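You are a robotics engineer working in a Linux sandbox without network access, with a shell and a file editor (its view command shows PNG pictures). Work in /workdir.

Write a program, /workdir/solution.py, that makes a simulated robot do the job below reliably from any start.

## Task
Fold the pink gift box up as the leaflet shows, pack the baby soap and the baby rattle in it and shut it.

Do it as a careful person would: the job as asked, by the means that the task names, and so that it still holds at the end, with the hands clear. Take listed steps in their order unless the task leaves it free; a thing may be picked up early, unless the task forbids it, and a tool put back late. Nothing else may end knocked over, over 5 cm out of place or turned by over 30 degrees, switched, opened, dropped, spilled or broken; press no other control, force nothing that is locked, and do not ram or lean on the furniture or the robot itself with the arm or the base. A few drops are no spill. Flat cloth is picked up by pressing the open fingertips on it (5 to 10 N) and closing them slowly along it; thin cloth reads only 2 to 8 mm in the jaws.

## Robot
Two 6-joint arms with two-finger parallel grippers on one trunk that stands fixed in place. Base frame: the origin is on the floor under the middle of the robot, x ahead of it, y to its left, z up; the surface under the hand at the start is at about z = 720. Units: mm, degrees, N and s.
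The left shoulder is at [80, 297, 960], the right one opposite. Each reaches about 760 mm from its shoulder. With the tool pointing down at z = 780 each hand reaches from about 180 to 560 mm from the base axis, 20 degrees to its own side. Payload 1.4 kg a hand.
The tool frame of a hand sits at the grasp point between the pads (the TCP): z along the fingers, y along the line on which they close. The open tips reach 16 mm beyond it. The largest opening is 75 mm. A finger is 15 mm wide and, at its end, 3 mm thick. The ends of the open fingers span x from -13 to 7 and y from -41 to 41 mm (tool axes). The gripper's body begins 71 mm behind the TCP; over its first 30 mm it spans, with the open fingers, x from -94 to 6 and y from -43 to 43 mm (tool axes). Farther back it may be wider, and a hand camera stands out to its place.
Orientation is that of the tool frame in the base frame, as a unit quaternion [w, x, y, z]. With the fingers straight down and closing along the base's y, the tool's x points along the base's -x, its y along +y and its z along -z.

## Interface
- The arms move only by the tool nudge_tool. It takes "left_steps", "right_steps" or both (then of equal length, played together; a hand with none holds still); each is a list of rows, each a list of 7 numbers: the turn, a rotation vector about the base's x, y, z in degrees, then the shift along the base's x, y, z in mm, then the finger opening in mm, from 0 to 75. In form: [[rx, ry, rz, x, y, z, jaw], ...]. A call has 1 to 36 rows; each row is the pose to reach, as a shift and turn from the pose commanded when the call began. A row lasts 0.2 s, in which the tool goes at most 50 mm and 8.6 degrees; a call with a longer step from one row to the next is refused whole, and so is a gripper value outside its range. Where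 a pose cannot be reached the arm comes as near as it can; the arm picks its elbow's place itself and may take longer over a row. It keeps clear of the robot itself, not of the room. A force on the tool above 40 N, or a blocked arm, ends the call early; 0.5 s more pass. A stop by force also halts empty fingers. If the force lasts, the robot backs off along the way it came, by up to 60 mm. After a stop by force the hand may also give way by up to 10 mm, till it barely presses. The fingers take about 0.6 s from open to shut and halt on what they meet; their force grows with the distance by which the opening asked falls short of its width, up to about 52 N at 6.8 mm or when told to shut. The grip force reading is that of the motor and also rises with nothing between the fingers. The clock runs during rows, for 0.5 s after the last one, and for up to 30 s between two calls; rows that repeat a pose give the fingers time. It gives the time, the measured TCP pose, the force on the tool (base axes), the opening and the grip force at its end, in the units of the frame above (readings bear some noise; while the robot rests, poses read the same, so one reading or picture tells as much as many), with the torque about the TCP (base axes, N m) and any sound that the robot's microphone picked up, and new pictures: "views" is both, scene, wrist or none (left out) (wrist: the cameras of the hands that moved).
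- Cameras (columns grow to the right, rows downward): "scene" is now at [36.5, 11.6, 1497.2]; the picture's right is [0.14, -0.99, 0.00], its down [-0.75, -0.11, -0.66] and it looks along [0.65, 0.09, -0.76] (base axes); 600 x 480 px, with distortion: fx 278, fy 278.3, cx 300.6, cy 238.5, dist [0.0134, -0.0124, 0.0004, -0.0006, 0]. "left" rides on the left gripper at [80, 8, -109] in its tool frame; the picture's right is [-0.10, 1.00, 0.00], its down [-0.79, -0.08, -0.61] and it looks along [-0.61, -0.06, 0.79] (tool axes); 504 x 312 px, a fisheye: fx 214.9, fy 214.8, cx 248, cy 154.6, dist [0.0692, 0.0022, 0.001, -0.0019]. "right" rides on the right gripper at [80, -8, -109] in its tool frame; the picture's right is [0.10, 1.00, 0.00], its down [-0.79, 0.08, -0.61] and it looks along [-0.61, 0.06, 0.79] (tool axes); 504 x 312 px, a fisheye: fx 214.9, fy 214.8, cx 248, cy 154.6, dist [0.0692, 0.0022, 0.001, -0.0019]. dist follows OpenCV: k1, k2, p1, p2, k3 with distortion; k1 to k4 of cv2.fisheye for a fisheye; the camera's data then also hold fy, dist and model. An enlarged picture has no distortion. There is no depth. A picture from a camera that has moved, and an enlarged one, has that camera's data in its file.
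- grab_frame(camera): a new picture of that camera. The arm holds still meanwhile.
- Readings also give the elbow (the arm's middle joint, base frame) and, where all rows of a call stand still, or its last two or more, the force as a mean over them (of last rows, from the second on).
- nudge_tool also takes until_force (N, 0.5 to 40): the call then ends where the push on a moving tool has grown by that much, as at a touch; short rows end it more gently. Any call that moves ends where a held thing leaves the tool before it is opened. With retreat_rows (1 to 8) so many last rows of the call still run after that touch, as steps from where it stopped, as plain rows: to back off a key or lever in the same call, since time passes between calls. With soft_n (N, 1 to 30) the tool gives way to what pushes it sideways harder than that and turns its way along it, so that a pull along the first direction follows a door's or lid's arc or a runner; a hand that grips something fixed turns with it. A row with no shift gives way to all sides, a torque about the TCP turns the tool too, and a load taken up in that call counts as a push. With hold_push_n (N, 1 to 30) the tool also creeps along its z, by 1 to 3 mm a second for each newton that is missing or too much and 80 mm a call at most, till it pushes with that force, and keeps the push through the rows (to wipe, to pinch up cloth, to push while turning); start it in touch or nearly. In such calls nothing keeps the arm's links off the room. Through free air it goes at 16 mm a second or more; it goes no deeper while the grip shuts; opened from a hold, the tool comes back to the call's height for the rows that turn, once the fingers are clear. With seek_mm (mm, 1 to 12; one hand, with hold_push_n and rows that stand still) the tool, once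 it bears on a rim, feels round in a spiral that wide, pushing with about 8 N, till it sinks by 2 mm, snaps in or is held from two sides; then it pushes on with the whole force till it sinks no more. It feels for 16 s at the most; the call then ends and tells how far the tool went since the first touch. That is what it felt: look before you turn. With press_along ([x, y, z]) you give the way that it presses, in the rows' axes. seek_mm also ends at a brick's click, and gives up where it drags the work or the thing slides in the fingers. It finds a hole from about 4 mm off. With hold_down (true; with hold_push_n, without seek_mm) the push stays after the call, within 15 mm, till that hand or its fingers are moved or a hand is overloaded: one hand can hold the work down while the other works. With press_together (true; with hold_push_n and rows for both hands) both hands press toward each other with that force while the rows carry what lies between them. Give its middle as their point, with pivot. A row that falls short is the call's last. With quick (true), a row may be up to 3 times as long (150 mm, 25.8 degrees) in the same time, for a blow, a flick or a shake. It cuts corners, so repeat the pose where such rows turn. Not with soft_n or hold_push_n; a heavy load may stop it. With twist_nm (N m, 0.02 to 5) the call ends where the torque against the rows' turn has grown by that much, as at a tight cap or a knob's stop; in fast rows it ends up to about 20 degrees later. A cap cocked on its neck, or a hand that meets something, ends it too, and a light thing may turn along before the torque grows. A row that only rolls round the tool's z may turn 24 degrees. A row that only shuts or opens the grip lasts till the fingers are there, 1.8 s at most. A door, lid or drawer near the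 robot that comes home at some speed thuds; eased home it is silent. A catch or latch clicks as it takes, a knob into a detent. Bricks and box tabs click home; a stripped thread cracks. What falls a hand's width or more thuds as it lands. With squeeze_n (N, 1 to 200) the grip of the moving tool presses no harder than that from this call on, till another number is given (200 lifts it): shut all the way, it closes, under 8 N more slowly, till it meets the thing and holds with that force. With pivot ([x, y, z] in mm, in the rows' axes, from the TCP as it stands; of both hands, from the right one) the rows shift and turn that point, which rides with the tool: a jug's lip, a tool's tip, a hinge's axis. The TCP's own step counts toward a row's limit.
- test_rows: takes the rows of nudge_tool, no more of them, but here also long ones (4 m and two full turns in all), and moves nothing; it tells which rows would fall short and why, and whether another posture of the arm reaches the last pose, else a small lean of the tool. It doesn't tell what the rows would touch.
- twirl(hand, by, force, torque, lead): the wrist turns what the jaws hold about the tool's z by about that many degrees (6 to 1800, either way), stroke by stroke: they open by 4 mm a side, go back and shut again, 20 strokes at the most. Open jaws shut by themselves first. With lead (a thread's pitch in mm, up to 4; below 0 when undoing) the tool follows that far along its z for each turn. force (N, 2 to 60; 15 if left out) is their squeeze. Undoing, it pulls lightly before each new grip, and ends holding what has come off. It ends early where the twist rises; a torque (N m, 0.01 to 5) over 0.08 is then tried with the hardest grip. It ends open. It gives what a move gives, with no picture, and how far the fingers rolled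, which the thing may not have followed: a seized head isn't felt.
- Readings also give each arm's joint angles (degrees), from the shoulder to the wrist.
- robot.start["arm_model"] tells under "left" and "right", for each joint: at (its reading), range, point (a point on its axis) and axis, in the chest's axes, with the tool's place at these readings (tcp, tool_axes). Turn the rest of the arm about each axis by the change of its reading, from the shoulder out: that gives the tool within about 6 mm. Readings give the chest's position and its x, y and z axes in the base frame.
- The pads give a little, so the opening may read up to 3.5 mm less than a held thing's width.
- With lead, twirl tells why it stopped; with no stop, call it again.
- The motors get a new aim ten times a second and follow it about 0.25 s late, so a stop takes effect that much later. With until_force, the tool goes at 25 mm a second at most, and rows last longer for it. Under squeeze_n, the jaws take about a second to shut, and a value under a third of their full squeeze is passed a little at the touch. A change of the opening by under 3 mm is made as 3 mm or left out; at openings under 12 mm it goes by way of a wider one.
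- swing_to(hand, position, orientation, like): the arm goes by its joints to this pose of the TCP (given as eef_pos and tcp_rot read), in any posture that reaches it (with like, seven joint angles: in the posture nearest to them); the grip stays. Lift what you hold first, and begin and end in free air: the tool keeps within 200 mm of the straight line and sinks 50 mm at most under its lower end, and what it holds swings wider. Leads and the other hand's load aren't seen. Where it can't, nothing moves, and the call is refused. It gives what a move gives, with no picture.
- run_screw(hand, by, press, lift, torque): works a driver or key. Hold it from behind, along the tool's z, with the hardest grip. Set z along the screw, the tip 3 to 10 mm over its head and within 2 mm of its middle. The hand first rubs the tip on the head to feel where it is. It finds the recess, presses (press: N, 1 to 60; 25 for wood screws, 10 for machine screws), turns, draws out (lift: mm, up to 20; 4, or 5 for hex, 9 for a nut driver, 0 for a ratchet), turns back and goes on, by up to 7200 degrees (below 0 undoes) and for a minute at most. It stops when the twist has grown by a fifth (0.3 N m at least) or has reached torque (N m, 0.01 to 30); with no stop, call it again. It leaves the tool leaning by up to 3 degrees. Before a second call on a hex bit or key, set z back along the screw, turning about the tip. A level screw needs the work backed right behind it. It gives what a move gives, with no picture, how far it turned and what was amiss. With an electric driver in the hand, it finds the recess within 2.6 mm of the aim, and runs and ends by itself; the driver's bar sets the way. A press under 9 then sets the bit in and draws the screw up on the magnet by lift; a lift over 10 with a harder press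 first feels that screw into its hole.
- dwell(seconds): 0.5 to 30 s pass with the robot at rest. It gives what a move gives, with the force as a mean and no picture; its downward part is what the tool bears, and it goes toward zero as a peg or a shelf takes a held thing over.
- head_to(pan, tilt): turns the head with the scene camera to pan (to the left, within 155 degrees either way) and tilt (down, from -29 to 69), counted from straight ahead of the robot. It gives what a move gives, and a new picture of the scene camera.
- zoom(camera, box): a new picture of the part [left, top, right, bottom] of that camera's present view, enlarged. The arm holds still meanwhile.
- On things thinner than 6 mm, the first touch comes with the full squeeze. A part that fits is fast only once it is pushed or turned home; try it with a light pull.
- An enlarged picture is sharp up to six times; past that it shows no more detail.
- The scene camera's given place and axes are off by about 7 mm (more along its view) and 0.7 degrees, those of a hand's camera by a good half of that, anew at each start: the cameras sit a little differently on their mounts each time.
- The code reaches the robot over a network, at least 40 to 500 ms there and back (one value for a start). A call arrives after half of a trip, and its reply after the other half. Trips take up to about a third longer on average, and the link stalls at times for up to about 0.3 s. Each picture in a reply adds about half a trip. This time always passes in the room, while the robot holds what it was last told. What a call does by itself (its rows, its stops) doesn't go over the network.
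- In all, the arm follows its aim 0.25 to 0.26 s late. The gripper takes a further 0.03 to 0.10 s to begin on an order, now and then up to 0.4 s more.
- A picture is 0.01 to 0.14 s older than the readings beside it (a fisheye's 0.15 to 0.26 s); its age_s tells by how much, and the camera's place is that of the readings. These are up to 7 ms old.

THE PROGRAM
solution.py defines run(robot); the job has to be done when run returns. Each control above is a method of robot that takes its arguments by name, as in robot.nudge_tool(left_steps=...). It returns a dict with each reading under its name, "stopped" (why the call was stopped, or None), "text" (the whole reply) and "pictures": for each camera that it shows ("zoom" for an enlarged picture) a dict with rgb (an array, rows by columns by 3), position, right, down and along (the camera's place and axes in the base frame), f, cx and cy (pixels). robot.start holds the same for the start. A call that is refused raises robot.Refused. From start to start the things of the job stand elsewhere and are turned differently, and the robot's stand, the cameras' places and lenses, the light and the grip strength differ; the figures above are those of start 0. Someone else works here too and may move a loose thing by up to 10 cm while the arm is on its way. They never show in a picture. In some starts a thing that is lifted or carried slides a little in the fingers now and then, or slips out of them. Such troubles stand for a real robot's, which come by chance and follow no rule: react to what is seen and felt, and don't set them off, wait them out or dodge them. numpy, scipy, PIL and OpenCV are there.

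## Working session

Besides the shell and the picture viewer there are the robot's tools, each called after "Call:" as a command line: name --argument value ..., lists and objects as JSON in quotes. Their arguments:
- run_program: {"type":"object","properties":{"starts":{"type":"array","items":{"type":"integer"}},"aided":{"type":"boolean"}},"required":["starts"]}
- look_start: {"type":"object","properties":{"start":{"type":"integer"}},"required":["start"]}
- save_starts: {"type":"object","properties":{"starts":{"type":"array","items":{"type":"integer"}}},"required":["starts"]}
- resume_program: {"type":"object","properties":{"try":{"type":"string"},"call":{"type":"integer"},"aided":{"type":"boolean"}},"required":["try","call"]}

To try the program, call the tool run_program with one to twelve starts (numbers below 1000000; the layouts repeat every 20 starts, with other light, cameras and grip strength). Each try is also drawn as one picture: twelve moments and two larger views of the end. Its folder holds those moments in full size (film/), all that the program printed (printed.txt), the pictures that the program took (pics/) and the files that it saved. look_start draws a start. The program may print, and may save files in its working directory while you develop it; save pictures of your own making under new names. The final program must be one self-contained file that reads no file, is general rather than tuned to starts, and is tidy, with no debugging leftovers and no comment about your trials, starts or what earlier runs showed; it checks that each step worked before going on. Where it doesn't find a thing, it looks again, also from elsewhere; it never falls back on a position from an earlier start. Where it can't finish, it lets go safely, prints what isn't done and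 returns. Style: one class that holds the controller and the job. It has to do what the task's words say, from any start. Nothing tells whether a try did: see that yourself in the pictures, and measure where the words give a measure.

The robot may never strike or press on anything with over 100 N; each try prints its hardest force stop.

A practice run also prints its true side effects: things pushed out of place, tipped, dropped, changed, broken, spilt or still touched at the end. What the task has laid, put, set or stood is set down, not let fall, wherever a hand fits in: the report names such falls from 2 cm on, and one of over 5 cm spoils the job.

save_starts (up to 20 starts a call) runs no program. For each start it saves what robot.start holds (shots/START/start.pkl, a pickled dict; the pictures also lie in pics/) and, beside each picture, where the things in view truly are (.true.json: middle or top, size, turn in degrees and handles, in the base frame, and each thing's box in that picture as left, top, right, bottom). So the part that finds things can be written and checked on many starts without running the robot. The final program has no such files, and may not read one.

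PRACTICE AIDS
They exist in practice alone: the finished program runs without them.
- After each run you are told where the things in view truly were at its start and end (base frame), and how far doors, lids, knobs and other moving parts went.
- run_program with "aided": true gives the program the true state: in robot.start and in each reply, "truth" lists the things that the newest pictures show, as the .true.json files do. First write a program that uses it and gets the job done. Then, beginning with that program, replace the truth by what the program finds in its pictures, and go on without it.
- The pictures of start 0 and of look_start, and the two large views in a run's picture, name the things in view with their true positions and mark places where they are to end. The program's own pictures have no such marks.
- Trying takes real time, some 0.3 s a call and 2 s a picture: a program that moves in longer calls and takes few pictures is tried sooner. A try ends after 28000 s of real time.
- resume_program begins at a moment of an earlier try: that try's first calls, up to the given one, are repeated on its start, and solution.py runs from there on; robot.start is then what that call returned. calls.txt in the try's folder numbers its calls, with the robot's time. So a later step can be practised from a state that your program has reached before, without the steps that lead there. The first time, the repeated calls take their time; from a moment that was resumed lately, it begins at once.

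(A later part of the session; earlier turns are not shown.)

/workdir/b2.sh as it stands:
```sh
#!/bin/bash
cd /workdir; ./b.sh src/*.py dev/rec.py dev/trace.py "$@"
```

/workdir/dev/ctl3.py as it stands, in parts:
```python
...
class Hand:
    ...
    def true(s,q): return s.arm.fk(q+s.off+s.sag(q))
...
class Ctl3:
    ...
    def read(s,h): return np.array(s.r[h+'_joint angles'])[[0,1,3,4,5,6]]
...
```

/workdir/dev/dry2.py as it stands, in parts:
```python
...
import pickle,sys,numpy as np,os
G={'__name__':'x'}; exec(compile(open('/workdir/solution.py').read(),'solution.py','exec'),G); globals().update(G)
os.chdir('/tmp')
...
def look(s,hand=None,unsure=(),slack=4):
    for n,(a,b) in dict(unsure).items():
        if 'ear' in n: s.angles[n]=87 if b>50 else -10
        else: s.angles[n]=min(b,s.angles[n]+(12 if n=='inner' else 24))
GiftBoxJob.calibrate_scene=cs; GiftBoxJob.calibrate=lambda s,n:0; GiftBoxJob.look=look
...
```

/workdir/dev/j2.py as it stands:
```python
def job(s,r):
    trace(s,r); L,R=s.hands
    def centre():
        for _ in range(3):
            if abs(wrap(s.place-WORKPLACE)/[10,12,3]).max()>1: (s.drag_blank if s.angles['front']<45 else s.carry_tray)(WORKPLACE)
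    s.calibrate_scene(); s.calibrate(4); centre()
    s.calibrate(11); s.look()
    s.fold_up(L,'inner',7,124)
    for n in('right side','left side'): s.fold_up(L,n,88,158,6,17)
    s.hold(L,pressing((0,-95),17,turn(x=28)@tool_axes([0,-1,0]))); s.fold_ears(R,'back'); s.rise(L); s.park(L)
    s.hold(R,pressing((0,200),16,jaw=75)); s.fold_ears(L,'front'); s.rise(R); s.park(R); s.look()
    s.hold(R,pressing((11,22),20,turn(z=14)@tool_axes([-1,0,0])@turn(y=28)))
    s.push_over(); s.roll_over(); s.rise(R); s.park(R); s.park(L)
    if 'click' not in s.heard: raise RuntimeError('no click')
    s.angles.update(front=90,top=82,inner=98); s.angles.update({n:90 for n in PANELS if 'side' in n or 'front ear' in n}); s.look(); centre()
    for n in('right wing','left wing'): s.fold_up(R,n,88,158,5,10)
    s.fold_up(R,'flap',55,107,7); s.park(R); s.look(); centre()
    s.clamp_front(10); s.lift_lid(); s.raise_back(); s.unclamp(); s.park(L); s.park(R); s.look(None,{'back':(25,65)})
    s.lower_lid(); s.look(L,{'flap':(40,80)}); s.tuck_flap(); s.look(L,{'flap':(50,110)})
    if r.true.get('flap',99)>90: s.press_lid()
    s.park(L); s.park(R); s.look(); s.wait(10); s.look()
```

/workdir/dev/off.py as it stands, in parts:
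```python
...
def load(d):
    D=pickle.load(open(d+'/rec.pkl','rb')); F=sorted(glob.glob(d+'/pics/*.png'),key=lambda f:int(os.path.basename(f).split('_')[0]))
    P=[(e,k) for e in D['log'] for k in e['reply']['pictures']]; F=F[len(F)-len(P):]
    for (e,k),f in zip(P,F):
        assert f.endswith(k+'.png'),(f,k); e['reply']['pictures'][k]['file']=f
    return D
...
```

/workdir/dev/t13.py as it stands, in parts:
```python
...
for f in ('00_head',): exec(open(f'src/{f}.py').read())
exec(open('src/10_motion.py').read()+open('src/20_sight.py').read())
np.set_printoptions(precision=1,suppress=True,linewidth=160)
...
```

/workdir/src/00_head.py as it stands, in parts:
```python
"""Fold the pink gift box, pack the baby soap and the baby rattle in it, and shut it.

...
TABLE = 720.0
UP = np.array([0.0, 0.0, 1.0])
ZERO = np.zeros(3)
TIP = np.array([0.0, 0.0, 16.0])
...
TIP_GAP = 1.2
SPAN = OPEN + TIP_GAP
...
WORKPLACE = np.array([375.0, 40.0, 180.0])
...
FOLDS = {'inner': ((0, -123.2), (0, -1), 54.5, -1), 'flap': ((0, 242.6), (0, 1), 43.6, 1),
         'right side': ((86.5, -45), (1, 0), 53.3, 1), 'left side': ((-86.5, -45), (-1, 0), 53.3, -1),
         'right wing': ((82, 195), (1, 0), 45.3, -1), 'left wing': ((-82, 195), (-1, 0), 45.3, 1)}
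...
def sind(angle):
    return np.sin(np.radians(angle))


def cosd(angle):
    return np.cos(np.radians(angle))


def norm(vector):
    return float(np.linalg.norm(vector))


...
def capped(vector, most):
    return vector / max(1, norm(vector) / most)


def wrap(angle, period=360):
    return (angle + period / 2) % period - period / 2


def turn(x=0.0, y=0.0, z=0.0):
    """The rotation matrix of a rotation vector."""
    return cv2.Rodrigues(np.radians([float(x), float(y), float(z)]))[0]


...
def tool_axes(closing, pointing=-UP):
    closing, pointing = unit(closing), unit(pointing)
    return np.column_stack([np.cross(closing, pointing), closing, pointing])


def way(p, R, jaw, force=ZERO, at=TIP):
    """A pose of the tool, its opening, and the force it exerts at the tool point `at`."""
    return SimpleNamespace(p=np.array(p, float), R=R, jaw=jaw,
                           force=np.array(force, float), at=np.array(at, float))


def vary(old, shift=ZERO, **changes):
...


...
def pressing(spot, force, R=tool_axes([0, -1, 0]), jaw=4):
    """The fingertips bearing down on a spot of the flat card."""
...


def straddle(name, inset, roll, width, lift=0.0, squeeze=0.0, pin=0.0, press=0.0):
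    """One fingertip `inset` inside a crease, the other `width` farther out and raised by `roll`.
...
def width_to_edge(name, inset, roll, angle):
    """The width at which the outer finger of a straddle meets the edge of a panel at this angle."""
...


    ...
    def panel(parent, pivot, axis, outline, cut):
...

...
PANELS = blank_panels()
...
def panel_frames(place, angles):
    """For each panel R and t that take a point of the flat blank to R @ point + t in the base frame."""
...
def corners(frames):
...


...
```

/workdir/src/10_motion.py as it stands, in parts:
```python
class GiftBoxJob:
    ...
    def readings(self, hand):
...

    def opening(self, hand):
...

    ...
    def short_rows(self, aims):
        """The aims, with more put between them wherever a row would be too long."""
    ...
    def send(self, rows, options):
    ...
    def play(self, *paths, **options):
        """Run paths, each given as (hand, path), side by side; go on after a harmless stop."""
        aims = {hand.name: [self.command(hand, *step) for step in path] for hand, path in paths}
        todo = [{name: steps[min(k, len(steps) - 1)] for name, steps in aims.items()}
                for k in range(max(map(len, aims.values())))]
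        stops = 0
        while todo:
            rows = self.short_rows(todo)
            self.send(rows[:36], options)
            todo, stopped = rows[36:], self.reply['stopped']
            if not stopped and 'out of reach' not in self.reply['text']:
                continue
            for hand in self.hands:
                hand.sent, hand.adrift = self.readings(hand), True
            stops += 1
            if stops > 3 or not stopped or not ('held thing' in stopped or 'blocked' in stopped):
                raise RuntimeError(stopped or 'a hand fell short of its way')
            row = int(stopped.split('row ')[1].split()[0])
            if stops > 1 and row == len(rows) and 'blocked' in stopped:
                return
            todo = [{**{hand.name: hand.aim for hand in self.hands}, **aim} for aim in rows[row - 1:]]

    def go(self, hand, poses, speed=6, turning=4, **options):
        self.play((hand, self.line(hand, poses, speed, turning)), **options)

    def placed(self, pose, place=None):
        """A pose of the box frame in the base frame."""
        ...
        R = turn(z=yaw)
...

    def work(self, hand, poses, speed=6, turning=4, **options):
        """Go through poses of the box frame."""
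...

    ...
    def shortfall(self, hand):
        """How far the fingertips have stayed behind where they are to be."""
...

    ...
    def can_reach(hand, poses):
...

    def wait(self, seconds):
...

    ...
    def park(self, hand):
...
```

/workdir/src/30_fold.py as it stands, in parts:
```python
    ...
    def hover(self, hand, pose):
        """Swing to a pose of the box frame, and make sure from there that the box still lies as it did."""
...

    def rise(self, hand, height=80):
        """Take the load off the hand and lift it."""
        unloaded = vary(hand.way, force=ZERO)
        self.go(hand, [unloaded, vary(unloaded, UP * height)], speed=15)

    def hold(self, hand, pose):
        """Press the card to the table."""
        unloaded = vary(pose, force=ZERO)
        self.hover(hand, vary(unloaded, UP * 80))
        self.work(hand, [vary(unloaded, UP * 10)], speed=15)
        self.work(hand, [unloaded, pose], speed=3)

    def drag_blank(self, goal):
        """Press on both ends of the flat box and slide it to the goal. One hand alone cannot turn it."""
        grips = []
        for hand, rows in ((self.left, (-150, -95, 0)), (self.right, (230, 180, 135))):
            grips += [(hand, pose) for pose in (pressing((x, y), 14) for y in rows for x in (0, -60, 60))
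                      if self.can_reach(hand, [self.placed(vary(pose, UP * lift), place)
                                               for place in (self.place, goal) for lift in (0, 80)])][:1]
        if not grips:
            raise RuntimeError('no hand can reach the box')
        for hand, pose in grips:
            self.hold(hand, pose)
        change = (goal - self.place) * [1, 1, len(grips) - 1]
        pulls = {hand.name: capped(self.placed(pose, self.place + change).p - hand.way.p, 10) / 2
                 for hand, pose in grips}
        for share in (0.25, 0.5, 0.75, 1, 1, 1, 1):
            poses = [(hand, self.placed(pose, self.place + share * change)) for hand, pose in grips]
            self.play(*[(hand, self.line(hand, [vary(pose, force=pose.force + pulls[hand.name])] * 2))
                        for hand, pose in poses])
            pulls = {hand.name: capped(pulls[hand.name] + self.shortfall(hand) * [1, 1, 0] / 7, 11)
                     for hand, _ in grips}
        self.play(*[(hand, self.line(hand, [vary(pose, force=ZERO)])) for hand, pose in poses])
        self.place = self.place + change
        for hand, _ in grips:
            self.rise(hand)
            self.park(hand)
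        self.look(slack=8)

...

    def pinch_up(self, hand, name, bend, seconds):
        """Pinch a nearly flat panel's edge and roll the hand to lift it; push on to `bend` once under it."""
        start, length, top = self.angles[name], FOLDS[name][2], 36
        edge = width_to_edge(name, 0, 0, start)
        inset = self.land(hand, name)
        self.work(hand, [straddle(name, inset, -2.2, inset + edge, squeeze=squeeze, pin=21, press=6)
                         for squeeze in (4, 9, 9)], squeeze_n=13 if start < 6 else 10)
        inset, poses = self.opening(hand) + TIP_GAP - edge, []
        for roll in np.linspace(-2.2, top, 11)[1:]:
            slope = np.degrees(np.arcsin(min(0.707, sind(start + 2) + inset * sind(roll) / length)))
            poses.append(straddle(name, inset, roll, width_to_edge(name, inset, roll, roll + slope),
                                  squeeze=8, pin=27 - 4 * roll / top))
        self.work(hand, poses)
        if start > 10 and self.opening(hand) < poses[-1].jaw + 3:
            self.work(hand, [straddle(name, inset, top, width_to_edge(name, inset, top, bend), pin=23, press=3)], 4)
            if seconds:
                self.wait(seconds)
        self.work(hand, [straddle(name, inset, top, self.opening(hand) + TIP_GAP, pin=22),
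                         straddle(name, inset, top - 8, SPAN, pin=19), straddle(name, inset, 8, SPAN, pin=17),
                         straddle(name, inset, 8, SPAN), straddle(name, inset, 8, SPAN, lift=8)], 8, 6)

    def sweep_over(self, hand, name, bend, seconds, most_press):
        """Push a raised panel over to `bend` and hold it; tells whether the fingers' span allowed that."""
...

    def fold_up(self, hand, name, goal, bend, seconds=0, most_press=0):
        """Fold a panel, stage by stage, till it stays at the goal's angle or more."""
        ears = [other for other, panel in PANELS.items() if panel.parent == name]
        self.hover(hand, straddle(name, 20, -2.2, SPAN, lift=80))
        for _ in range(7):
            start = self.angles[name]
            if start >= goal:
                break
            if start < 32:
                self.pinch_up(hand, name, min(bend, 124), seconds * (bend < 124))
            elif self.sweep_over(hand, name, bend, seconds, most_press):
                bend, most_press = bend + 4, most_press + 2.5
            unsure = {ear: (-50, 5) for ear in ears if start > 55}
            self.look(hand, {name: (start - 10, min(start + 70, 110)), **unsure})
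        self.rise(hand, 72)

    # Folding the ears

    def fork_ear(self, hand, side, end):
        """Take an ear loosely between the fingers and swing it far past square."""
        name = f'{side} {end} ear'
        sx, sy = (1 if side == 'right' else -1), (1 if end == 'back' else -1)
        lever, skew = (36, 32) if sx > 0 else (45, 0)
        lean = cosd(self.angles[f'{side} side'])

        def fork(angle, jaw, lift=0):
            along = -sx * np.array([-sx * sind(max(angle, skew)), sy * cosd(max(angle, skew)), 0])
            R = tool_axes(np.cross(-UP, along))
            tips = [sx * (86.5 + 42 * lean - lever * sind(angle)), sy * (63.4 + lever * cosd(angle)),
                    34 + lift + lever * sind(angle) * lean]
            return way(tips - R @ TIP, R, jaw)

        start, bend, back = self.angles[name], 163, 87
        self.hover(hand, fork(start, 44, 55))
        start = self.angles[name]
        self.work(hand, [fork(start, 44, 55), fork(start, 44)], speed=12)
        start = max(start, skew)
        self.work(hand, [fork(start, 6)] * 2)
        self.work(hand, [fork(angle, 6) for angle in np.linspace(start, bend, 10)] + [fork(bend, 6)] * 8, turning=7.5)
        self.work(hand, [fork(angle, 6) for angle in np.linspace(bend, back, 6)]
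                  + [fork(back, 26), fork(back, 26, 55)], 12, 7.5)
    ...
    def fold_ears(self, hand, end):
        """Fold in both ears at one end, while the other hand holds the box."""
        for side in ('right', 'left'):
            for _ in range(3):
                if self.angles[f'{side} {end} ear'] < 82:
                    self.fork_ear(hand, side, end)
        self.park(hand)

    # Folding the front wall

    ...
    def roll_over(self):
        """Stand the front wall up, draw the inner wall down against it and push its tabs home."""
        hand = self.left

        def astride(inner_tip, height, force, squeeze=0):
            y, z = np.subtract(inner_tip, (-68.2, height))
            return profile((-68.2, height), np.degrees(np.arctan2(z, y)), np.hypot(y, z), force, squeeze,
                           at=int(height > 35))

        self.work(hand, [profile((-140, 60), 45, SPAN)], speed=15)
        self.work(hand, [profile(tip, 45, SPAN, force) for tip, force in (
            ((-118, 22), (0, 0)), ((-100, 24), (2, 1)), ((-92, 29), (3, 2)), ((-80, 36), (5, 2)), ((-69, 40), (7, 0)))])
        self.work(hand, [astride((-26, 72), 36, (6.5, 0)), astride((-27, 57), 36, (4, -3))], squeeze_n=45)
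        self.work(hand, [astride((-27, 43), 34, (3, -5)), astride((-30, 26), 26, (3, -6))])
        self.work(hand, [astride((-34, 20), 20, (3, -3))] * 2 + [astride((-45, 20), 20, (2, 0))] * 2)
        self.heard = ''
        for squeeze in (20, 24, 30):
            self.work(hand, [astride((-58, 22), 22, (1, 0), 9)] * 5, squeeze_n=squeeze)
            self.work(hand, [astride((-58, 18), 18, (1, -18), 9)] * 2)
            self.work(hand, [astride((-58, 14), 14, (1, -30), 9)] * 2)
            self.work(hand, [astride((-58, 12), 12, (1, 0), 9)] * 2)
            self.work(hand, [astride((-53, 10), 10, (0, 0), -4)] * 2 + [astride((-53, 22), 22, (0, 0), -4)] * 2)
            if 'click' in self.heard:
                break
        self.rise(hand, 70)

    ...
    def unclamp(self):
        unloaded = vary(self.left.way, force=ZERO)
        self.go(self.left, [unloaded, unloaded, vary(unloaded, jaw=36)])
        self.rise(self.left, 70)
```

```bash
cd /workdir && cat > dev/t32.py <<'E'
import json,glob,numpy as np,cv2
G={'__name__':'x'}; exec(open('src/00_head.py').read(),G); globals().update(G)
im=np.full((4*330,5*520,3),255,np.uint8)
for s in range(20):
    T={}
    for f in glob.glob(f'shots/{s}/pics/*.true.json'):
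        d=json.load(open(f)); d=d if isinstance(d,list) else d.get('things',d)
        for t in d: T[t['name']]=t
    if s==0: print([(k,v) for k,v in T.items() if 'baby' in k or 'leaf' in k])
    ox,oy=(s%5)*520,(s//5)*330
    P=lambda p:np.round(np.c_[ox+260-np.array(p)[:,1]/2,oy+400-np.array(p)[:,0]/2]).astype(np.int32)
    b=T['pink gift box']; pl=[*b['centre'][:2],b['yaw']]
    for place,col in((pl,(200,170,255)),(WORKPLACE,(255,150,0))):
        for c in corners(panel_frames(place,dict.fromkeys(PANELS,0.))): cv2.polylines(im,[P(c)],True,col,1)
    o=f'{s:2d} box {np.round(pl)}'
    for k,t in T.items():
        if 'gift' in k or 'centre' not in t or 'size' not in t: continue
        w,l=t['size'][:2]; c=(np.array([[1,1,0],[1,-1,0],[-1,-1,0],[-1,1,0]])*[w/2,l/2,0])@turn(z=t['yaw']).T+t['centre']
        if abs(t['centre'][1])<520 and t['centre'][0]<800: cv2.polylines(im,[P(c)],True,(0,150,0) if 'baby' in k else (0,0,0),2 if 'baby' in k else 1)
        if 'baby' in k: o+=f" {k[5:]} {np.round(t['centre'][:2])} {t['yaw']:.0f}"
    cv2.putText(im,str(s),(ox+5,oy+20),0,.7,(0,0,255),2); cv2.rectangle(im,(ox,oy),(ox+519,oy+329),(128,128,128)); print(o)
cv2.imwrite('pics/layouts.png',cv2.resize(im,None,fx=.75,fy=.75,interpolation=cv2.INTER_AREA))
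E
python3 dev/t32.py
```

```text
[('baby soap', {'name': 'baby soap', 'centre': [547.0, 313.0, 729.0], 'size': [50.0, 76.0, 19.0], 'yaw': 113.0, 'tilt': 0, 'foot_top_z': [720.0, 739.0], 'box': [267, 119, 305, 165]}), ('baby rattle', {'name': 'baby rattle', 'centre': [533.0, -309.0, 729.0], 'size': [52.0, 106.0, 18.0], 'yaw': 130.0, 'tilt': 0, 'foot_top_z': [720.0, 738.0], 'box': [22, 146, 56, 175]})]
 0 box [429. 115. 178.] soap [547. 313.] 113 rattle [ 533. -309.] 130
 1 box [ 366. -107.  146.] soap [492. 147.] -176 rattle [ 459. -365.] -48
 2 box [329.  20. 140.] soap [467. 253.] -118 rattle [ 515. -290.] -117
 3 box [ 440.   99. -179.] soap [569. 346.] -48 rattle [ 534. -269.] -54
 4 box [277. -57. 143.] soap [494. 169.] 52 rattle [ 413. -407.] 72
 5 box [320.  15. 177.] soap [537. 290.] -20 rattle [ 499. -276.] -74
 6 box [310. -97. 147.] soap [534. 178.] -88 rattle [ 501. -343.] 97
 7 box [ 302.   32. -158.] soap [493. 285.] -11 rattle [ 470. -316.] -69
 8 box [301.  37. 159.] soap [496. 259.] 179 rattle [ 519. -275.] 177
 9 box [388. 127. 155.] soap [602. 291.] -119 rattle [ 578. -238.] 117
10 box [317. -33. 154.] soap [483. 182.] -50 rattle [ 501. -366.] 30
11 box [ 388.  -67. -165.] soap [601. 162.] -83 rattle [ 565. -427.] 126
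12 box [295.  79. 164.] soap [489. 280.] -173 rattle [ 484. -260.] 157
13 box [467. -39. 151.] soap [633. 181.] 73 rattle [ 644. -381.] 114
14 box [ 388.  -97. -147.] soap [516. 106.] 102 rattle [ 541. -440.] 20
15 box [ 365.   31. -155.] soap [562. 244.] -156 rattle [ 603. -325.] 7
16 box [306.  33. 162.] soap [462. 365.] -127 rattle [ 489. -197.] 134
17 box [393. 119. 165.] soap [528. 335.] -124 rattle [ 525. -255.] -16
18 box [348. -11. 142.] soap [473. 218.] -17 rattle [ 481. -349.] -93
19 box [ 283.  -50. -154.] soap [483. 104.] -37 rattle [ 494. -437.] 141
```

View /workdir/pics/layouts.png

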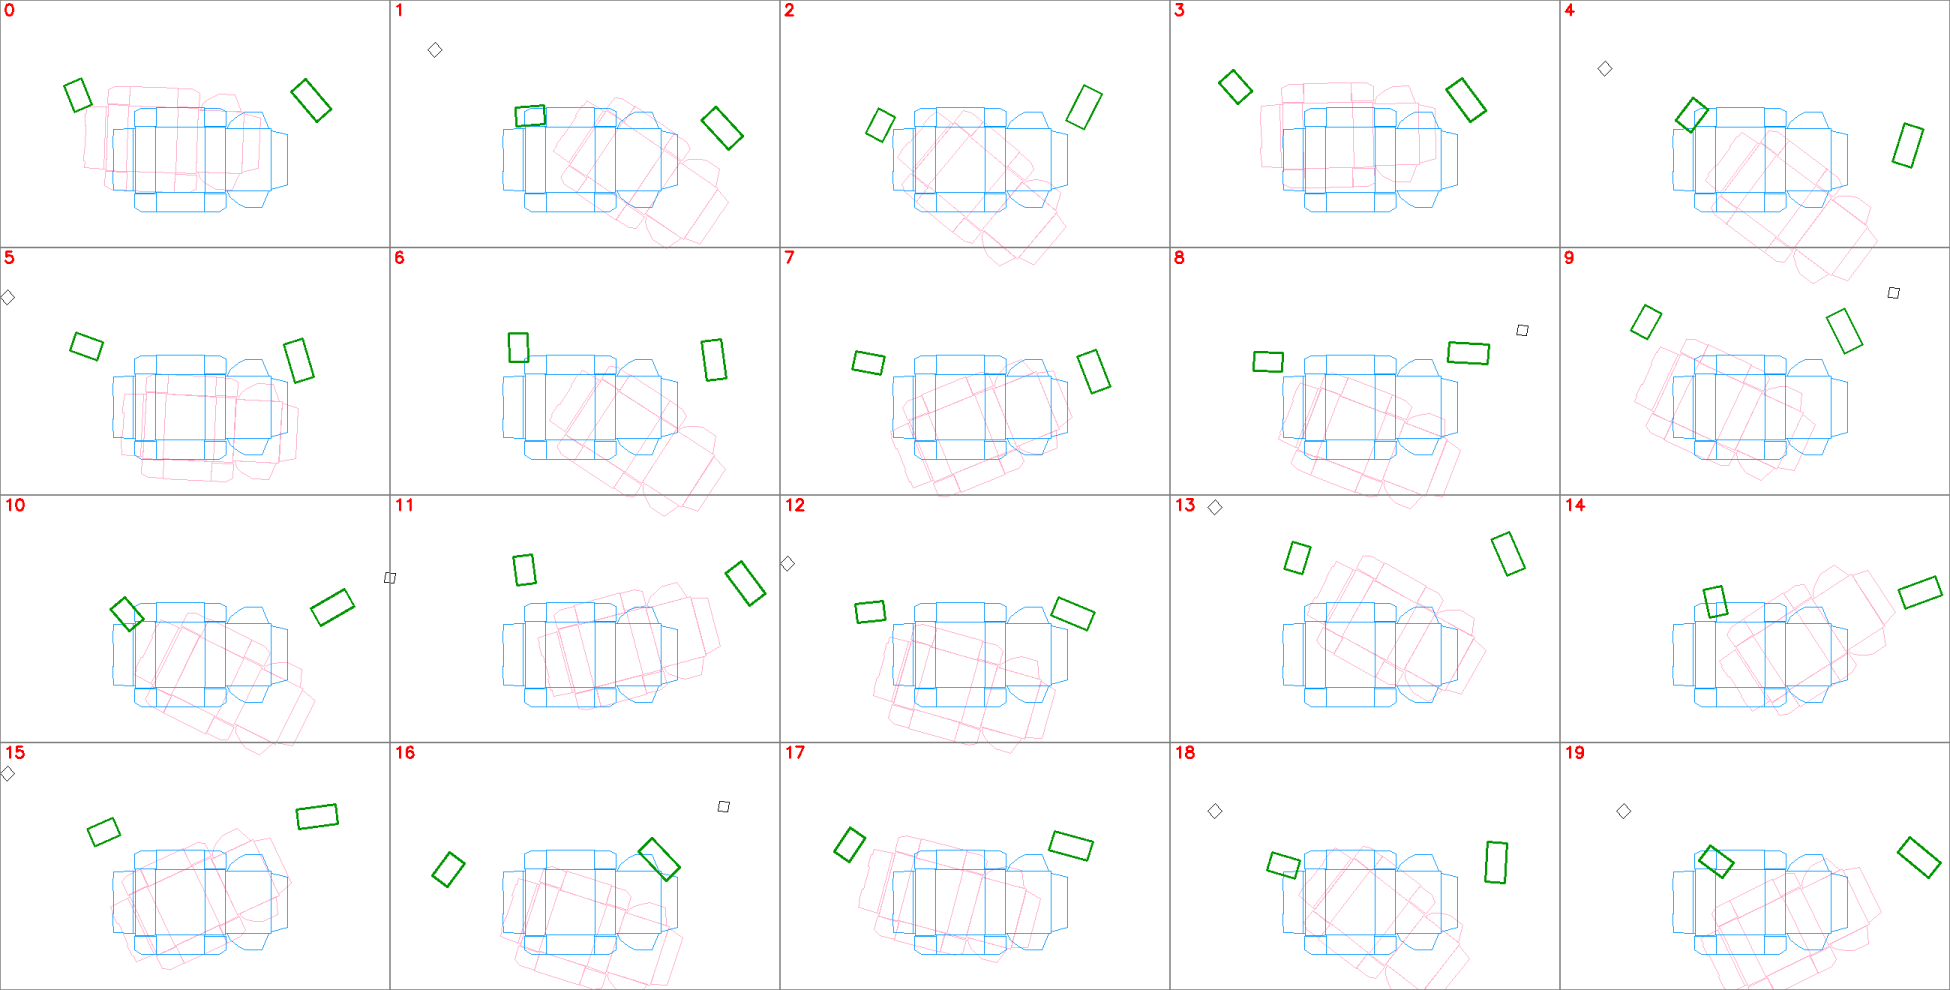

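```bash
cd /workdir && for s in 0 8 15; do echo == $s; grep -n "fork_ear" runs/047_start$s/trace.txt | cut -d: -f2- | cut -c1-170 | grep -v "j44\|j45\|j43" | head -34; done
```

```text
== 0
267 LOOK fork_ear:950 [0.89] err [ 1.3 -2.3 -0.2]  
269 493 fork_ear:954 r [66 96 31][ 72 100  31] j7 g0 F[5 1 1] [ 365.   51. -179.]  sR=90 eBR=29.3 
270 499 fork_ear:955 r [75 23 31][69 25 31] j6 g2 F[-4 -5 -2] [ 368.   49. -178.]  sR=85.6 eBR=155.5 
271 505 fork_ear:956 r [47 52 86][48 80 86] j26 g0 F[ 1  0 -2] [ 368.   49. -178.]  sR=87.2 eBR=85.8 
274 LOOK fork_ear:958 [0.85] err [ 0.4 -2.2 -0.1] eBR=83(86) 
278 LOOK fork_ear:950 [0.87] err [ 0.5 -2.1 -0.1]  
280 517 fork_ear:954 r [-85 112  30][-92 112  30] j6 g0 F[-7 -3 -2] [ 368.   49. -178.]  sL=86.8 eBL=-0.7 
281 525 fork_ear:955 r [-72  15  31][-65  17  31] j6 g1 F[6 4 0] [ 368.   49. -178.]  sL=87.7 back=-0.7 eBL=156.9 
282 530 fork_ear:956 r [-41  52  85][-43  79  85] j26 g0 F[ 0 -1 -2] [ 368.   49. -178.]  sL=89 back=-0 eBL=86.4 
285 LOOK fork_ear:958 [0.82] err [ 0.4 -2.1 -0. ] eBL=87(86) 
298 LOOK fork_ear:950 [0.78] err [ 0.5 -2.  -0.1] inner=13(9) 
300 559 fork_ear:954 l [107 -88  51][101 -84  50] j6 g0 F[ 7  0 15] [ 368.   49. -178.]  eFR=-35.7 
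301 566 fork_ear:955 l [ 78 -29  32][ 86 -27  32] j7 g0 F[-3  2 -1] [ 368.   49. -178.]  eFR=-25.1 sR=79.4 
302 571 fork_ear:956 l [ 52 -78  90][ 51 -51  90] j26 g0 F[-1  0 -1] [ 368.   49. -178.]   
305 LOOK fork_ear:958 [0.68] err [ 0.1 -2.2  0. ] inner=15(9) eFR=91(-25) 
309 LOOK fork_ear:950 [0.72] err [ 0.5 -2.2 -0. ] inner=14(9) eFR=91(-25) 
311 583 fork_ear:954 l [ -95 -109   31][ -80 -109   31] j14 g0 F[-5  1 -2] [ 368.   49. -178.]  eFL=-6 
312 591 fork_ear:955 l [-65 -22  32][-72 -20  32] j6 g2 F[ 6 -3  1] [ 367.   49. -178.]  front=0.9 eFL=154.8 sL=88.1 
313 597 fork_ear:956 l [-44 -80  86][-42 -53  86] j26 g0 F[ 0  0 -3] [ 367.   49. -178.]  eFL=85.5 sL=89.2 
316 LOOK fork_ear:958 [0.65] err [ 1.  -1.9  0.1] inner=15(9) eFR=90(-25) eFL=86(86) 
== 8
290 LOOK fork_ear:950 [0.85] err [ 1.6 -1.   0.5]  
292 567 fork_ear:954 r [99 97 49][106 102  50] j8 g3 F[ 7  4 12] [378.  40. 178.]  eBR=-23.8 
293 574 fork_ear:955 r [80 30 30][71 33 30] j8 g0 F[-3 -5 -2] [378.  40. 178.]  sR=85.8 back=-0.9 lid=0.6 eBR=-4.6 
294 579 fork_ear:956 r [49 50 84][50 77 84] j26 g0 F[ 1 -1 -2] [378.  40. 178.]   
297 LOOK fork_ear:958 [0.81] err [ 1.7 -1.   0.4] eBR=86(-5) 
301 LOOK fork_ear:950 [0.74] err [ 1.7 -0.9  0.5] eBR=86(-5) 
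303 593 fork_ear:954 r [-77 112  30][-88 112  29] j9 g0 F[-7 -3 -2] [378.  40. 178.]  sL=93.2 back=-0.2 eBL=-1.1 
304 601 fork_ear:955 r [-71  18  31][-64  20  31] j6 g2 F[ 3  3 -2] [378.  40. 178.]  sL=90.3 eBL=155.6 lid=0 
305 607 fork_ear:956 r [-36  53  80][-37  80  80] j26 g0 F[ 1  0 -3] [378.  40. 178.]  eBL=85.9 
308 LOOK fork_ear:958 [0.71] err [ 1.7 -1.2  0.4] eBR=86(-5) eBL=87(86) 
321 LOOK fork_ear:950 [0.72] err [ 1.7 -0.2  0.4] eBR=86(-5) 
323 640 fork_ear:954 l [112 -90  52][102 -83  51] j11 g0 F[ 7  0 12] [378.  39. 178.]  eFR=-38.3 sR=83.1 back=-0.8 lid=0.6 
324 646 fork_ear:955 l [ 76 -31  32][ 83 -29  32] j6 g0 F[-4  3 -1] [378.  39. 178.]  eFR=-11.1 sR=82.5 back=0 lid=-0 
325 651 fork_ear:956 l [ 55 -80  91][ 54 -53  91] j26 g0 F[ 1 -1 -2] [378.  39. 178.]  sR=81.9 
328 LOOK fork_ear:958 [0.65] err [ 1.7 -0.2  0.5] eFR=91(-11) eBR=86(-5) 
332 LOOK fork_ear:950 [0.67] err [ 1.7 -0.2  0.4] eFR=91(-11) eBR=86(-5) 
334 665 fork_ear:954 l [ -94 -110   30][ -79 -110   30] j14 g0 F[-5  2 -1] [378.  39. 178.]  eFL=-5.8 
335 673 fork_ear:955 l [-66 -21  32][-73 -19  32] j6 g2 F[ 5 -2  0] [378.  39. 178.]  eFL=156.2 sL=88.6 back=-0.7 lid=0.8 
336 679 fork_ear:956 l [-42 -80  84][-40 -52  83] j26 g0 F[ 0  1 -2] [378.  39. 178.]  eFL=86.6 
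339 LOOK fork_ear:958 [0.56] err [ 1.4 -0.2  0.5] eFR=90(-11) eBR=85(-5) eFL=87(87) 
== 15
```

```bash
cd /workdir && python3 - <<'E'
import re
p='src/10_motion.py'; s=open(p).read()
old=s[s.index("        stops = 0\n        while todo:"):s.index("    def go(self")]
new='''        stops = 0
        while todo:
            rows = self.short_rows(todo)
            self.send(rows[:36], options)
            todo, stopped = rows[36:], self.reply['stopped']
            if not stopped and 'out of reach' not in self.reply['text']:
                continue
            for hand in self.hands:
                hand.sent, hand.adrift = self.readings(hand), True
            stops += 1
            if stops > 3 or not stopped or not ('held thing' in stopped or 'blocked' in stopped):
                raise RuntimeError(stopped or 'a hand fell short of its way')
            row = int(stopped.split('row ')[1].split()[0])
            if stops > 1 and row == len(rows) and 'blocked' in stopped:
                return
            todo = [{**{hand.name: hand.aim for hand in self.hands}, **aim} for aim in rows[row - 1:]]
        for hand, _ in paths:
            if not hand.way.force.any() and norm(self.shortfall(hand)) > 30:
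                hand.sent, hand.adrift = self.readings(hand), True

'''
s=s.replace(old,new); open(p,'w').write(s)

p='src/30_fold.py'; s=open(p).read()
old=s[s.index("    def drag_blank"):s.index("        for hand, pose in grips:\n            self.hold")]
new='''    def drag_blank(self, goal):
        """Press on the flat box and slide it toward the goal. To turn it takes both hands, far apart."""
        change = wrap(goal - self.place)
        if norm(change[:2]) > 30:
            change = np.r_[capped(change[:2], 110), 0]
            choices = [[(hand, pressing((x, y), 19))] for x in (0, -35, 35) for y in (40, 0, 90, -50, 150)
                       for hand in self.hands]
        else:
            change[2] = np.clip(change[2], -20, 20)
            choices = [[(self.left, pressing(front, 17)), (self.right, pressing(back, 17))]
                       for back in ((0, 230), (-55, 195), (55, 195), (-55, 150), (0, 135))
                       for front in ((0, -150), (0, -95))]
        grips = next((grips for grips in choices if all(
            self.can_reach(hand, [self.placed(vary(pose, UP * lift), place) for lift in (0, 80)
                                  for place in (self.place, self.place + change)]) for hand, pose in grips)), None)
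        if grips is None:
            raise RuntimeError('no hand can reach the box')
'''
s=s.replace(old,new)
s=s.replace("        change = (goal - self.place) * [1, 1, len(grips) - 1]\n","")
s=s.replace("self.shortfall(hand) * [1, 1, 0] / 7, 11)","self.shortfall(hand) * [1, 1, 0] / 7, 13)")

old=s[s.index("    def pinch_up"):s.index("        edge = width_to_edge(name, 0, 0, start)")]
s=s.replace(old,'''    def pinch_up(self, hand, name):
        """Pinch a nearly flat panel's edge and roll the hand to lift it."""
        start, length, top = self.angles[name], FOLDS[name][2], 36
''')
old=s[s.index("        if start > 10 and self.opening(hand) < poses"):s.index("        self.work(hand, [straddle(name, inset, top, self.opening(hand) + TIP_GAP, pin=22),")]
s=s.replace(old,'')
old=s[s.index("    def fold_up"):s.index("    # Folding the front wall")]
new='''    def fold_up(self, hand, name, goal, bend, seconds=0, most_press=0):
        """Fold a panel, stage by stage, till it stays at the goal's angle or more."""
        ears = [other for other, panel in PANELS.items() if panel.parent == name]
        for stage in range(11):
            if stage == 0 or hand.adrift:
                self.rise(hand, 72)
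                self.hover(hand, straddle(name, 20, -2.2, SPAN, lift=80))
            start = self.angles[name]
            if start >= goal:
                self.rise(hand, 72)
                return
            if start < 32:
                self.pinch_up(hand, name)
            elif self.sweep_over(hand, name, bend, seconds, most_press):
                bend, most_press = bend + 3, most_press + 2
            unsure = {ear: (-50, 5) for ear in ears if start > 55}
            self.look(hand, {name: (start - 14, min(start + 70, 110)), **unsure})
        raise RuntimeError(f'the {name} does not stay up')

    # Folding the ears

    def fork_ear(self, hand, side, end):
        """Take an ear loosely between the fingers and swing it far past square.

        The wrist cannot turn that far with a near ear that leans outward, which takes two goes.
        """
        name = f'{side} {end} ear'
        sx, sy = (1 if side == 'right' else -1), (1 if end == 'back' else -1)
        if sx < 0:
            facing, lever, skew, bend, back = 1, 45, 0, 163, 96
        elif self.angles[name] < -8:
            facing, lever, skew, bend, back = 1, 45, 0, 68, 30
        else:
            facing, lever, skew, bend, back = -1, 36, 32, 163, 96

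        def fork(angle, jaw, lift=0):
            lean = cosd(self.angles[f'{side} side'])
            along = np.array([-sx * sind(max(angle, skew)), sy * cosd(max(angle, skew)), 0])
            R = tool_axes(np.cross(-UP, facing * along))
            tips = [sx * (86.5 + 42 * lean - lever * sind(angle)), sy * (63.4 + lever * cosd(angle)),
                    34 + lift + lever * sind(angle) * lean]
            return way(tips - R @ TIP, R, jaw)

        self.hover(hand, fork(self.angles[name], 44, 55))
        start = self.angles[name]
        self.work(hand, [fork(start, 44, 55), fork(start, 44)], speed=12)
        if self.shortfall(hand)[2] > -8:
            start = max(start, skew)
            self.work(hand, [fork(start, 6)] * 2)
            self.work(hand, [fork(angle, 6) for angle in np.r_[np.linspace(start, bend, 10), bend, bend,
                                                               np.linspace(bend, back, 6)]], 12, 7.5)
            self.wait(4)
            self.work(hand, [fork(back - 8, 26)], turning=7.5)
        self.rise(hand, 55)
        self.look(hand, {name: (-50, 115)})

    def fold_ears(self, hand, end):
        """Fold in both ears at one end, while the other hand holds the box."""
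        for side in ('right', 'left'):
            for _ in range(4):
                if self.angles[f'{side} {end} ear'] < 82:
                    self.fork_ear(hand, side, end)
        self.park(hand)

    def square_side(self, name):
        """Hold a side upright for a while; its crease creeps to where it is held."""
        hand = self.left
        for push in (1, 2.5, 4):
            if self.angles[name] < 89:
                poses = [vary(straddle(name, inset, 0, 30, lift=lift), [0, 35, 0])
                         for inset, lift in ((15, 85), (15, 35), (28.5 + push, 35))]
                self.hover(hand, poses[0])
                self.work(hand, poses[1:2], speed=15)
                self.work(hand, poses[2:], speed=3)
                self.wait(8)
                self.work(hand, poses[1::-1], speed=12)
                self.look(hand, {name: (75, 100)})

'''
s=s.replace(old,new)
s=s.replace("""        unloaded = vary(hand.way, force=ZERO)
        self.go(hand, [unloaded, vary(unloaded, UP * height)], speed=15)
""","""        unloaded = vary(hand.way, force=ZERO)
        if unloaded.p[2] < TABLE + 100:
            self.go(hand, [unloaded, vary(unloaded, UP * height)], speed=15)
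""")
open(p,'w').write(s)

p='dev/j2.py'; s=open(p).read()
s=s.replace("for _ in range(3):\n            if abs","for _ in range(6):\n            if abs")
s=s.replace("s.rise(R); s.park(R); s.look()\n","s.rise(R); s.park(R); s.look()\n    s.square_side('right side'); s.square_side('left side'); s.park(L)\n")
open(p,'w').write(s)
p='dev/dry2.py'; s=open(p).read()
s=s.replace("if 'ear' in n: s.angles[n]=87 if b>50 else -10","if 'ear' in n: s.angles[n]=(87 if s.angles[n]>-8 or 'left' in n else 25) if b>50 else -38\n        elif a==75: s.angles[n]=90")
s=s.replace("else: s.angles[n]=min(b,s.angles[n]+(12 if n=='inner' else 24))","else: s.angles[n]=min(b,88.5,s.angles[n]+(12 if n=='inner' else 24))")
open(p,'w').write(s)
E
./b2.sh dev/j2.py && python3 dev/dry2.py 380 45 182 /workdir/dev/clear.py; python3 dev/dry2.py 366 35 177 /workdir/dev/clear.py | grep "fork\|square\|FAIL\|ok"
```

```text
ok 652.1000000000003
job:1244 {'gap': 544, 'trunk': 117, 'joint': np.float64(9.1), 'pitch': 0, 'j': 'r3'}
fold_up:1246 {'gap': 451, 'trunk': 90, 'joint': np.float64(25.5), 'pitch': 0, 'j': 'l3'}
land:1246 {'gap': 455, 'trunk': 90, 'joint': np.float64(45.5), 'pitch': 0, 'j': 'l3'}
pinch_up:1246 {'gap': 353, 'trunk': 90, 'joint': np.float64(22.6), 'pitch': 0, 'j': 'l3'}
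fold_up:1247 {'gap': 286, 'trunk': 26, 'joint': np.float64(15.7), 'pitch': 0, 'j': 'l3'}
land:1247 {'gap': 285, 'trunk': 25, 'joint': np.float64(18.8), 'pitch': 0, 'j': 'l3'}
pinch_up:1247 {'gap': 289, 'trunk': 26, 'joint': np.float64(15.2), 'pitch': 0, 'j': 'l3'}
sweep_over:1247 {'gap': 289, 'trunk': 44, 'joint': np.float64(2.3), 'pitch': 0, 'j': 'l3'}
hold:1248 {'gap': 336, 'trunk': 90, 'joint': np.float64(28.8), 'pitch': 0, 'j': 'l3'}
fork_ear:1248 {'gap': 46, 'trunk': 37, 'joint': np.float64(2.7), 'pitch': 0, 'j': 'r3'}
fold_ears:1248 {'gap': 139, 'trunk': 117, 'joint': np.float64(17.5), 'pitch': 0, 'j': 'r3'}
job:1248 {'gap': 458, 'trunk': 89, 'joint': np.float64(22.8), 'pitch': 0, 'j': 'l3'}
hold:1249 {'gap': 419, 'trunk': 102, 'joint': np.float64(24.6), 'pitch': 0, 'j': 'r3'}
fork_ear:1249 {'gap': 71, 'trunk': 31, 'joint': np.float64(1.0), 'pitch': 0, 'j': 'l5'}
fold_ears:1249 {'gap': 183, 'trunk': 117, 'joint': np.float64(22.8), 'pitch': 0, 'j': 'l3'}
job:1249 {'gap': 419, 'trunk': 102, 'joint': np.float64(22.8), 'pitch': 0, 'j': 'r3'}
square_side:1250 {'gap': 246, 'trunk': 70, 'joint': np.float64(17.4), 'pitch': 0, 'j': 'l3'}
job:1250 {'gap': 334, 'trunk': 117, 'joint': np.float64(17.9), 'pitch': 0, 'j': 'l3'}
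hold:1251 {'gap': 259, 'trunk': 126, 'joint': np.float64(10.5), 'pitch': 0, 'j': 'r5'}
push_over:1252 {'gap': 16, 'trunk': 77, 'joint': np.float64(25.1), 'pitch': 0, 'j': 'l3'}
roll_over:1252 {'gap': 9, 'trunk': 88, 'joint': np.float64(34.6), 'pitch': 0, 'j': 'l3'}
job:1252 {'gap': 9, 'trunk': 117, 'joint': np.float64(10.5), 'pitch': 0, 'j': 'r5'}
fold_up:1255 {'gap': 357, 'trunk': 38, 'joint': np.float64(22.1), 'pitch': 0, 'j': 'r3'}
land:1255 {'gap': 356, 'trunk': 39, 'joint': np.float64(25.5), 'pitch': 0, 'j': 'r3'}
pinch_up:1255 {'gap': 361, 'trunk': 45, 'joint': np.float64(14.7), 'pitch': 0, 'j': 'r3'}
sweep_over:1255 {'gap': 360, 'trunk': 60, 'joint': np.float64(3.7), 'pitch': 0, 'j': 'r3'}
fold_up:1256 {'gap': 377, 'trunk': 103, 'joint': np.float64(18.6), 'pitch': 0, 'j': 'r3'}
land:1256 {'gap': 474, 'trunk': 103, 'joint': np.float64(44.1), 'pitch': 0, 'j': 'r3'}
pinch_up:1256 {'gap': 364, 'trunk': 101, 'joint': np.float64(26.3), 'pitch': 0, 'j': 'r3'}
sweep_over:1256 {'gap': 341, 'trunk': 100, 'joint': np.float64(20.7), 'pitch': 0, 'j': 'r3'}
job:1256 {'gap': 483, 'trunk': 117, 'joint': np.float64(22.8), 'pitch': 0, 'j': 'r3'}
clamp_front:1257 {'gap': 384, 'trunk': 93, 'joint': np.float64(24.1), 'pitch': 0, 'j': 'l3'}
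lift_lid:1257 {'gap': 94, 'trunk': 98, 'joint': np.float64(9.1), 'pitch': 0, 'j': 'r3'}
raise_back:1257 {'gap': 75, 'trunk': 101, 'joint': np.float64(29.8), 'pitch': 0, 'j': 'r3'}
unclamp:1257 {'gap': 216, 'trunk': 93, 'joint': np.float64(34.8), 'pitch': 0, 'j': 'l3'}
job:1257 {'gap': 244, 'trunk': 89, 'joint': np.float64(22.8), 'pitch': 0, 'j': 'r3'}
lower_lid:1258 {'gap': 65, 'trunk': 79, 'joint': np.float64(24.8), 'pitch': 0, 'j': 'l4'}
tuck_flap:1258 {'gap': 51, 'trunk': 87, 'joint': np.float64(24.8), 'pitch': 0, 'j': 'l4'}
together:1258 {'gap': 43, 'trunk': 87, 'joint': np.float64(24.8), 'pitch': 0, 'j': 'l4'}
press_lid:1259 {'gap': 51, 'trunk': 96, 'joint': np.float64(12.4), 'pitch': 0, 'j': 'r3'}
job:1260 {'gap': 47, 'trunk': 80, 'joint': np.float64(13.3), 'pitch': 0, 'j': 'r3'}
ok 653.9000000000003
fork_ear:1248 {'gap': 46, 'trunk': 16, 'joint': np.float64(6.5), 'pitch': 0, 'j': 'r5'}
fork_ear:1249 {'gap': 67, 'trunk': 24, 'joint': np.float64(0.6), 'pitch': 0, 'j': 'l5'}
square_side:1250 {'gap': 237, 'trunk': 52, 'joint': np.float64(18.5), 'pitch': 0, 'j': 'l3'}
```

```bash
cd /workdir && python3 - <<'E'
p='src/30_fold.py'; s=open(p).read()
old=s[s.index("    def rise("):s.index("    def hold(")]
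s=s.replace(old,'''    def rise(self, hand, height=100):
        """Take the load off the hand and lift it to at least this height."""
        unloaded = vary(hand.way, force=ZERO)
        self.go(hand, [unloaded, vary(unloaded, UP * max(0, TABLE + height - unloaded.p[2]))], speed=15)

''')
s=s.replace("self.rise(hand, 72)","self.rise(hand)").replace("self.rise(hand, 55)","self.rise(hand, 105)").replace("self.rise(hand, 70)","self.rise(hand, 110)").replace("self.rise(self.left, 70)","self.rise(self.left, 110)")
s=s.replace("1, 45, 0, 68, 30","1, 45, 0, 58, 30")
open(p,'w').write(s)
E
./b2.sh dev/j2.py && python3 dev/dry2.py 366 35 177 /workdir/dev/clear.py | grep "fork\|square\|FAIL\|ok"
```

```text
ok 648.8000000000003
fork_ear:1247 {'gap': 46, 'trunk': 16, 'joint': np.float64(6.5), 'pitch': 0, 'j': 'r5'}
fork_ear:1248 {'gap': 67, 'trunk': 24, 'joint': np.float64(7.4), 'pitch': 0, 'j': 'l5'}
square_side:1249 {'gap': 237, 'trunk': 52, 'joint': np.float64(18.5), 'pitch': 0, 'j': 'l3'}
```

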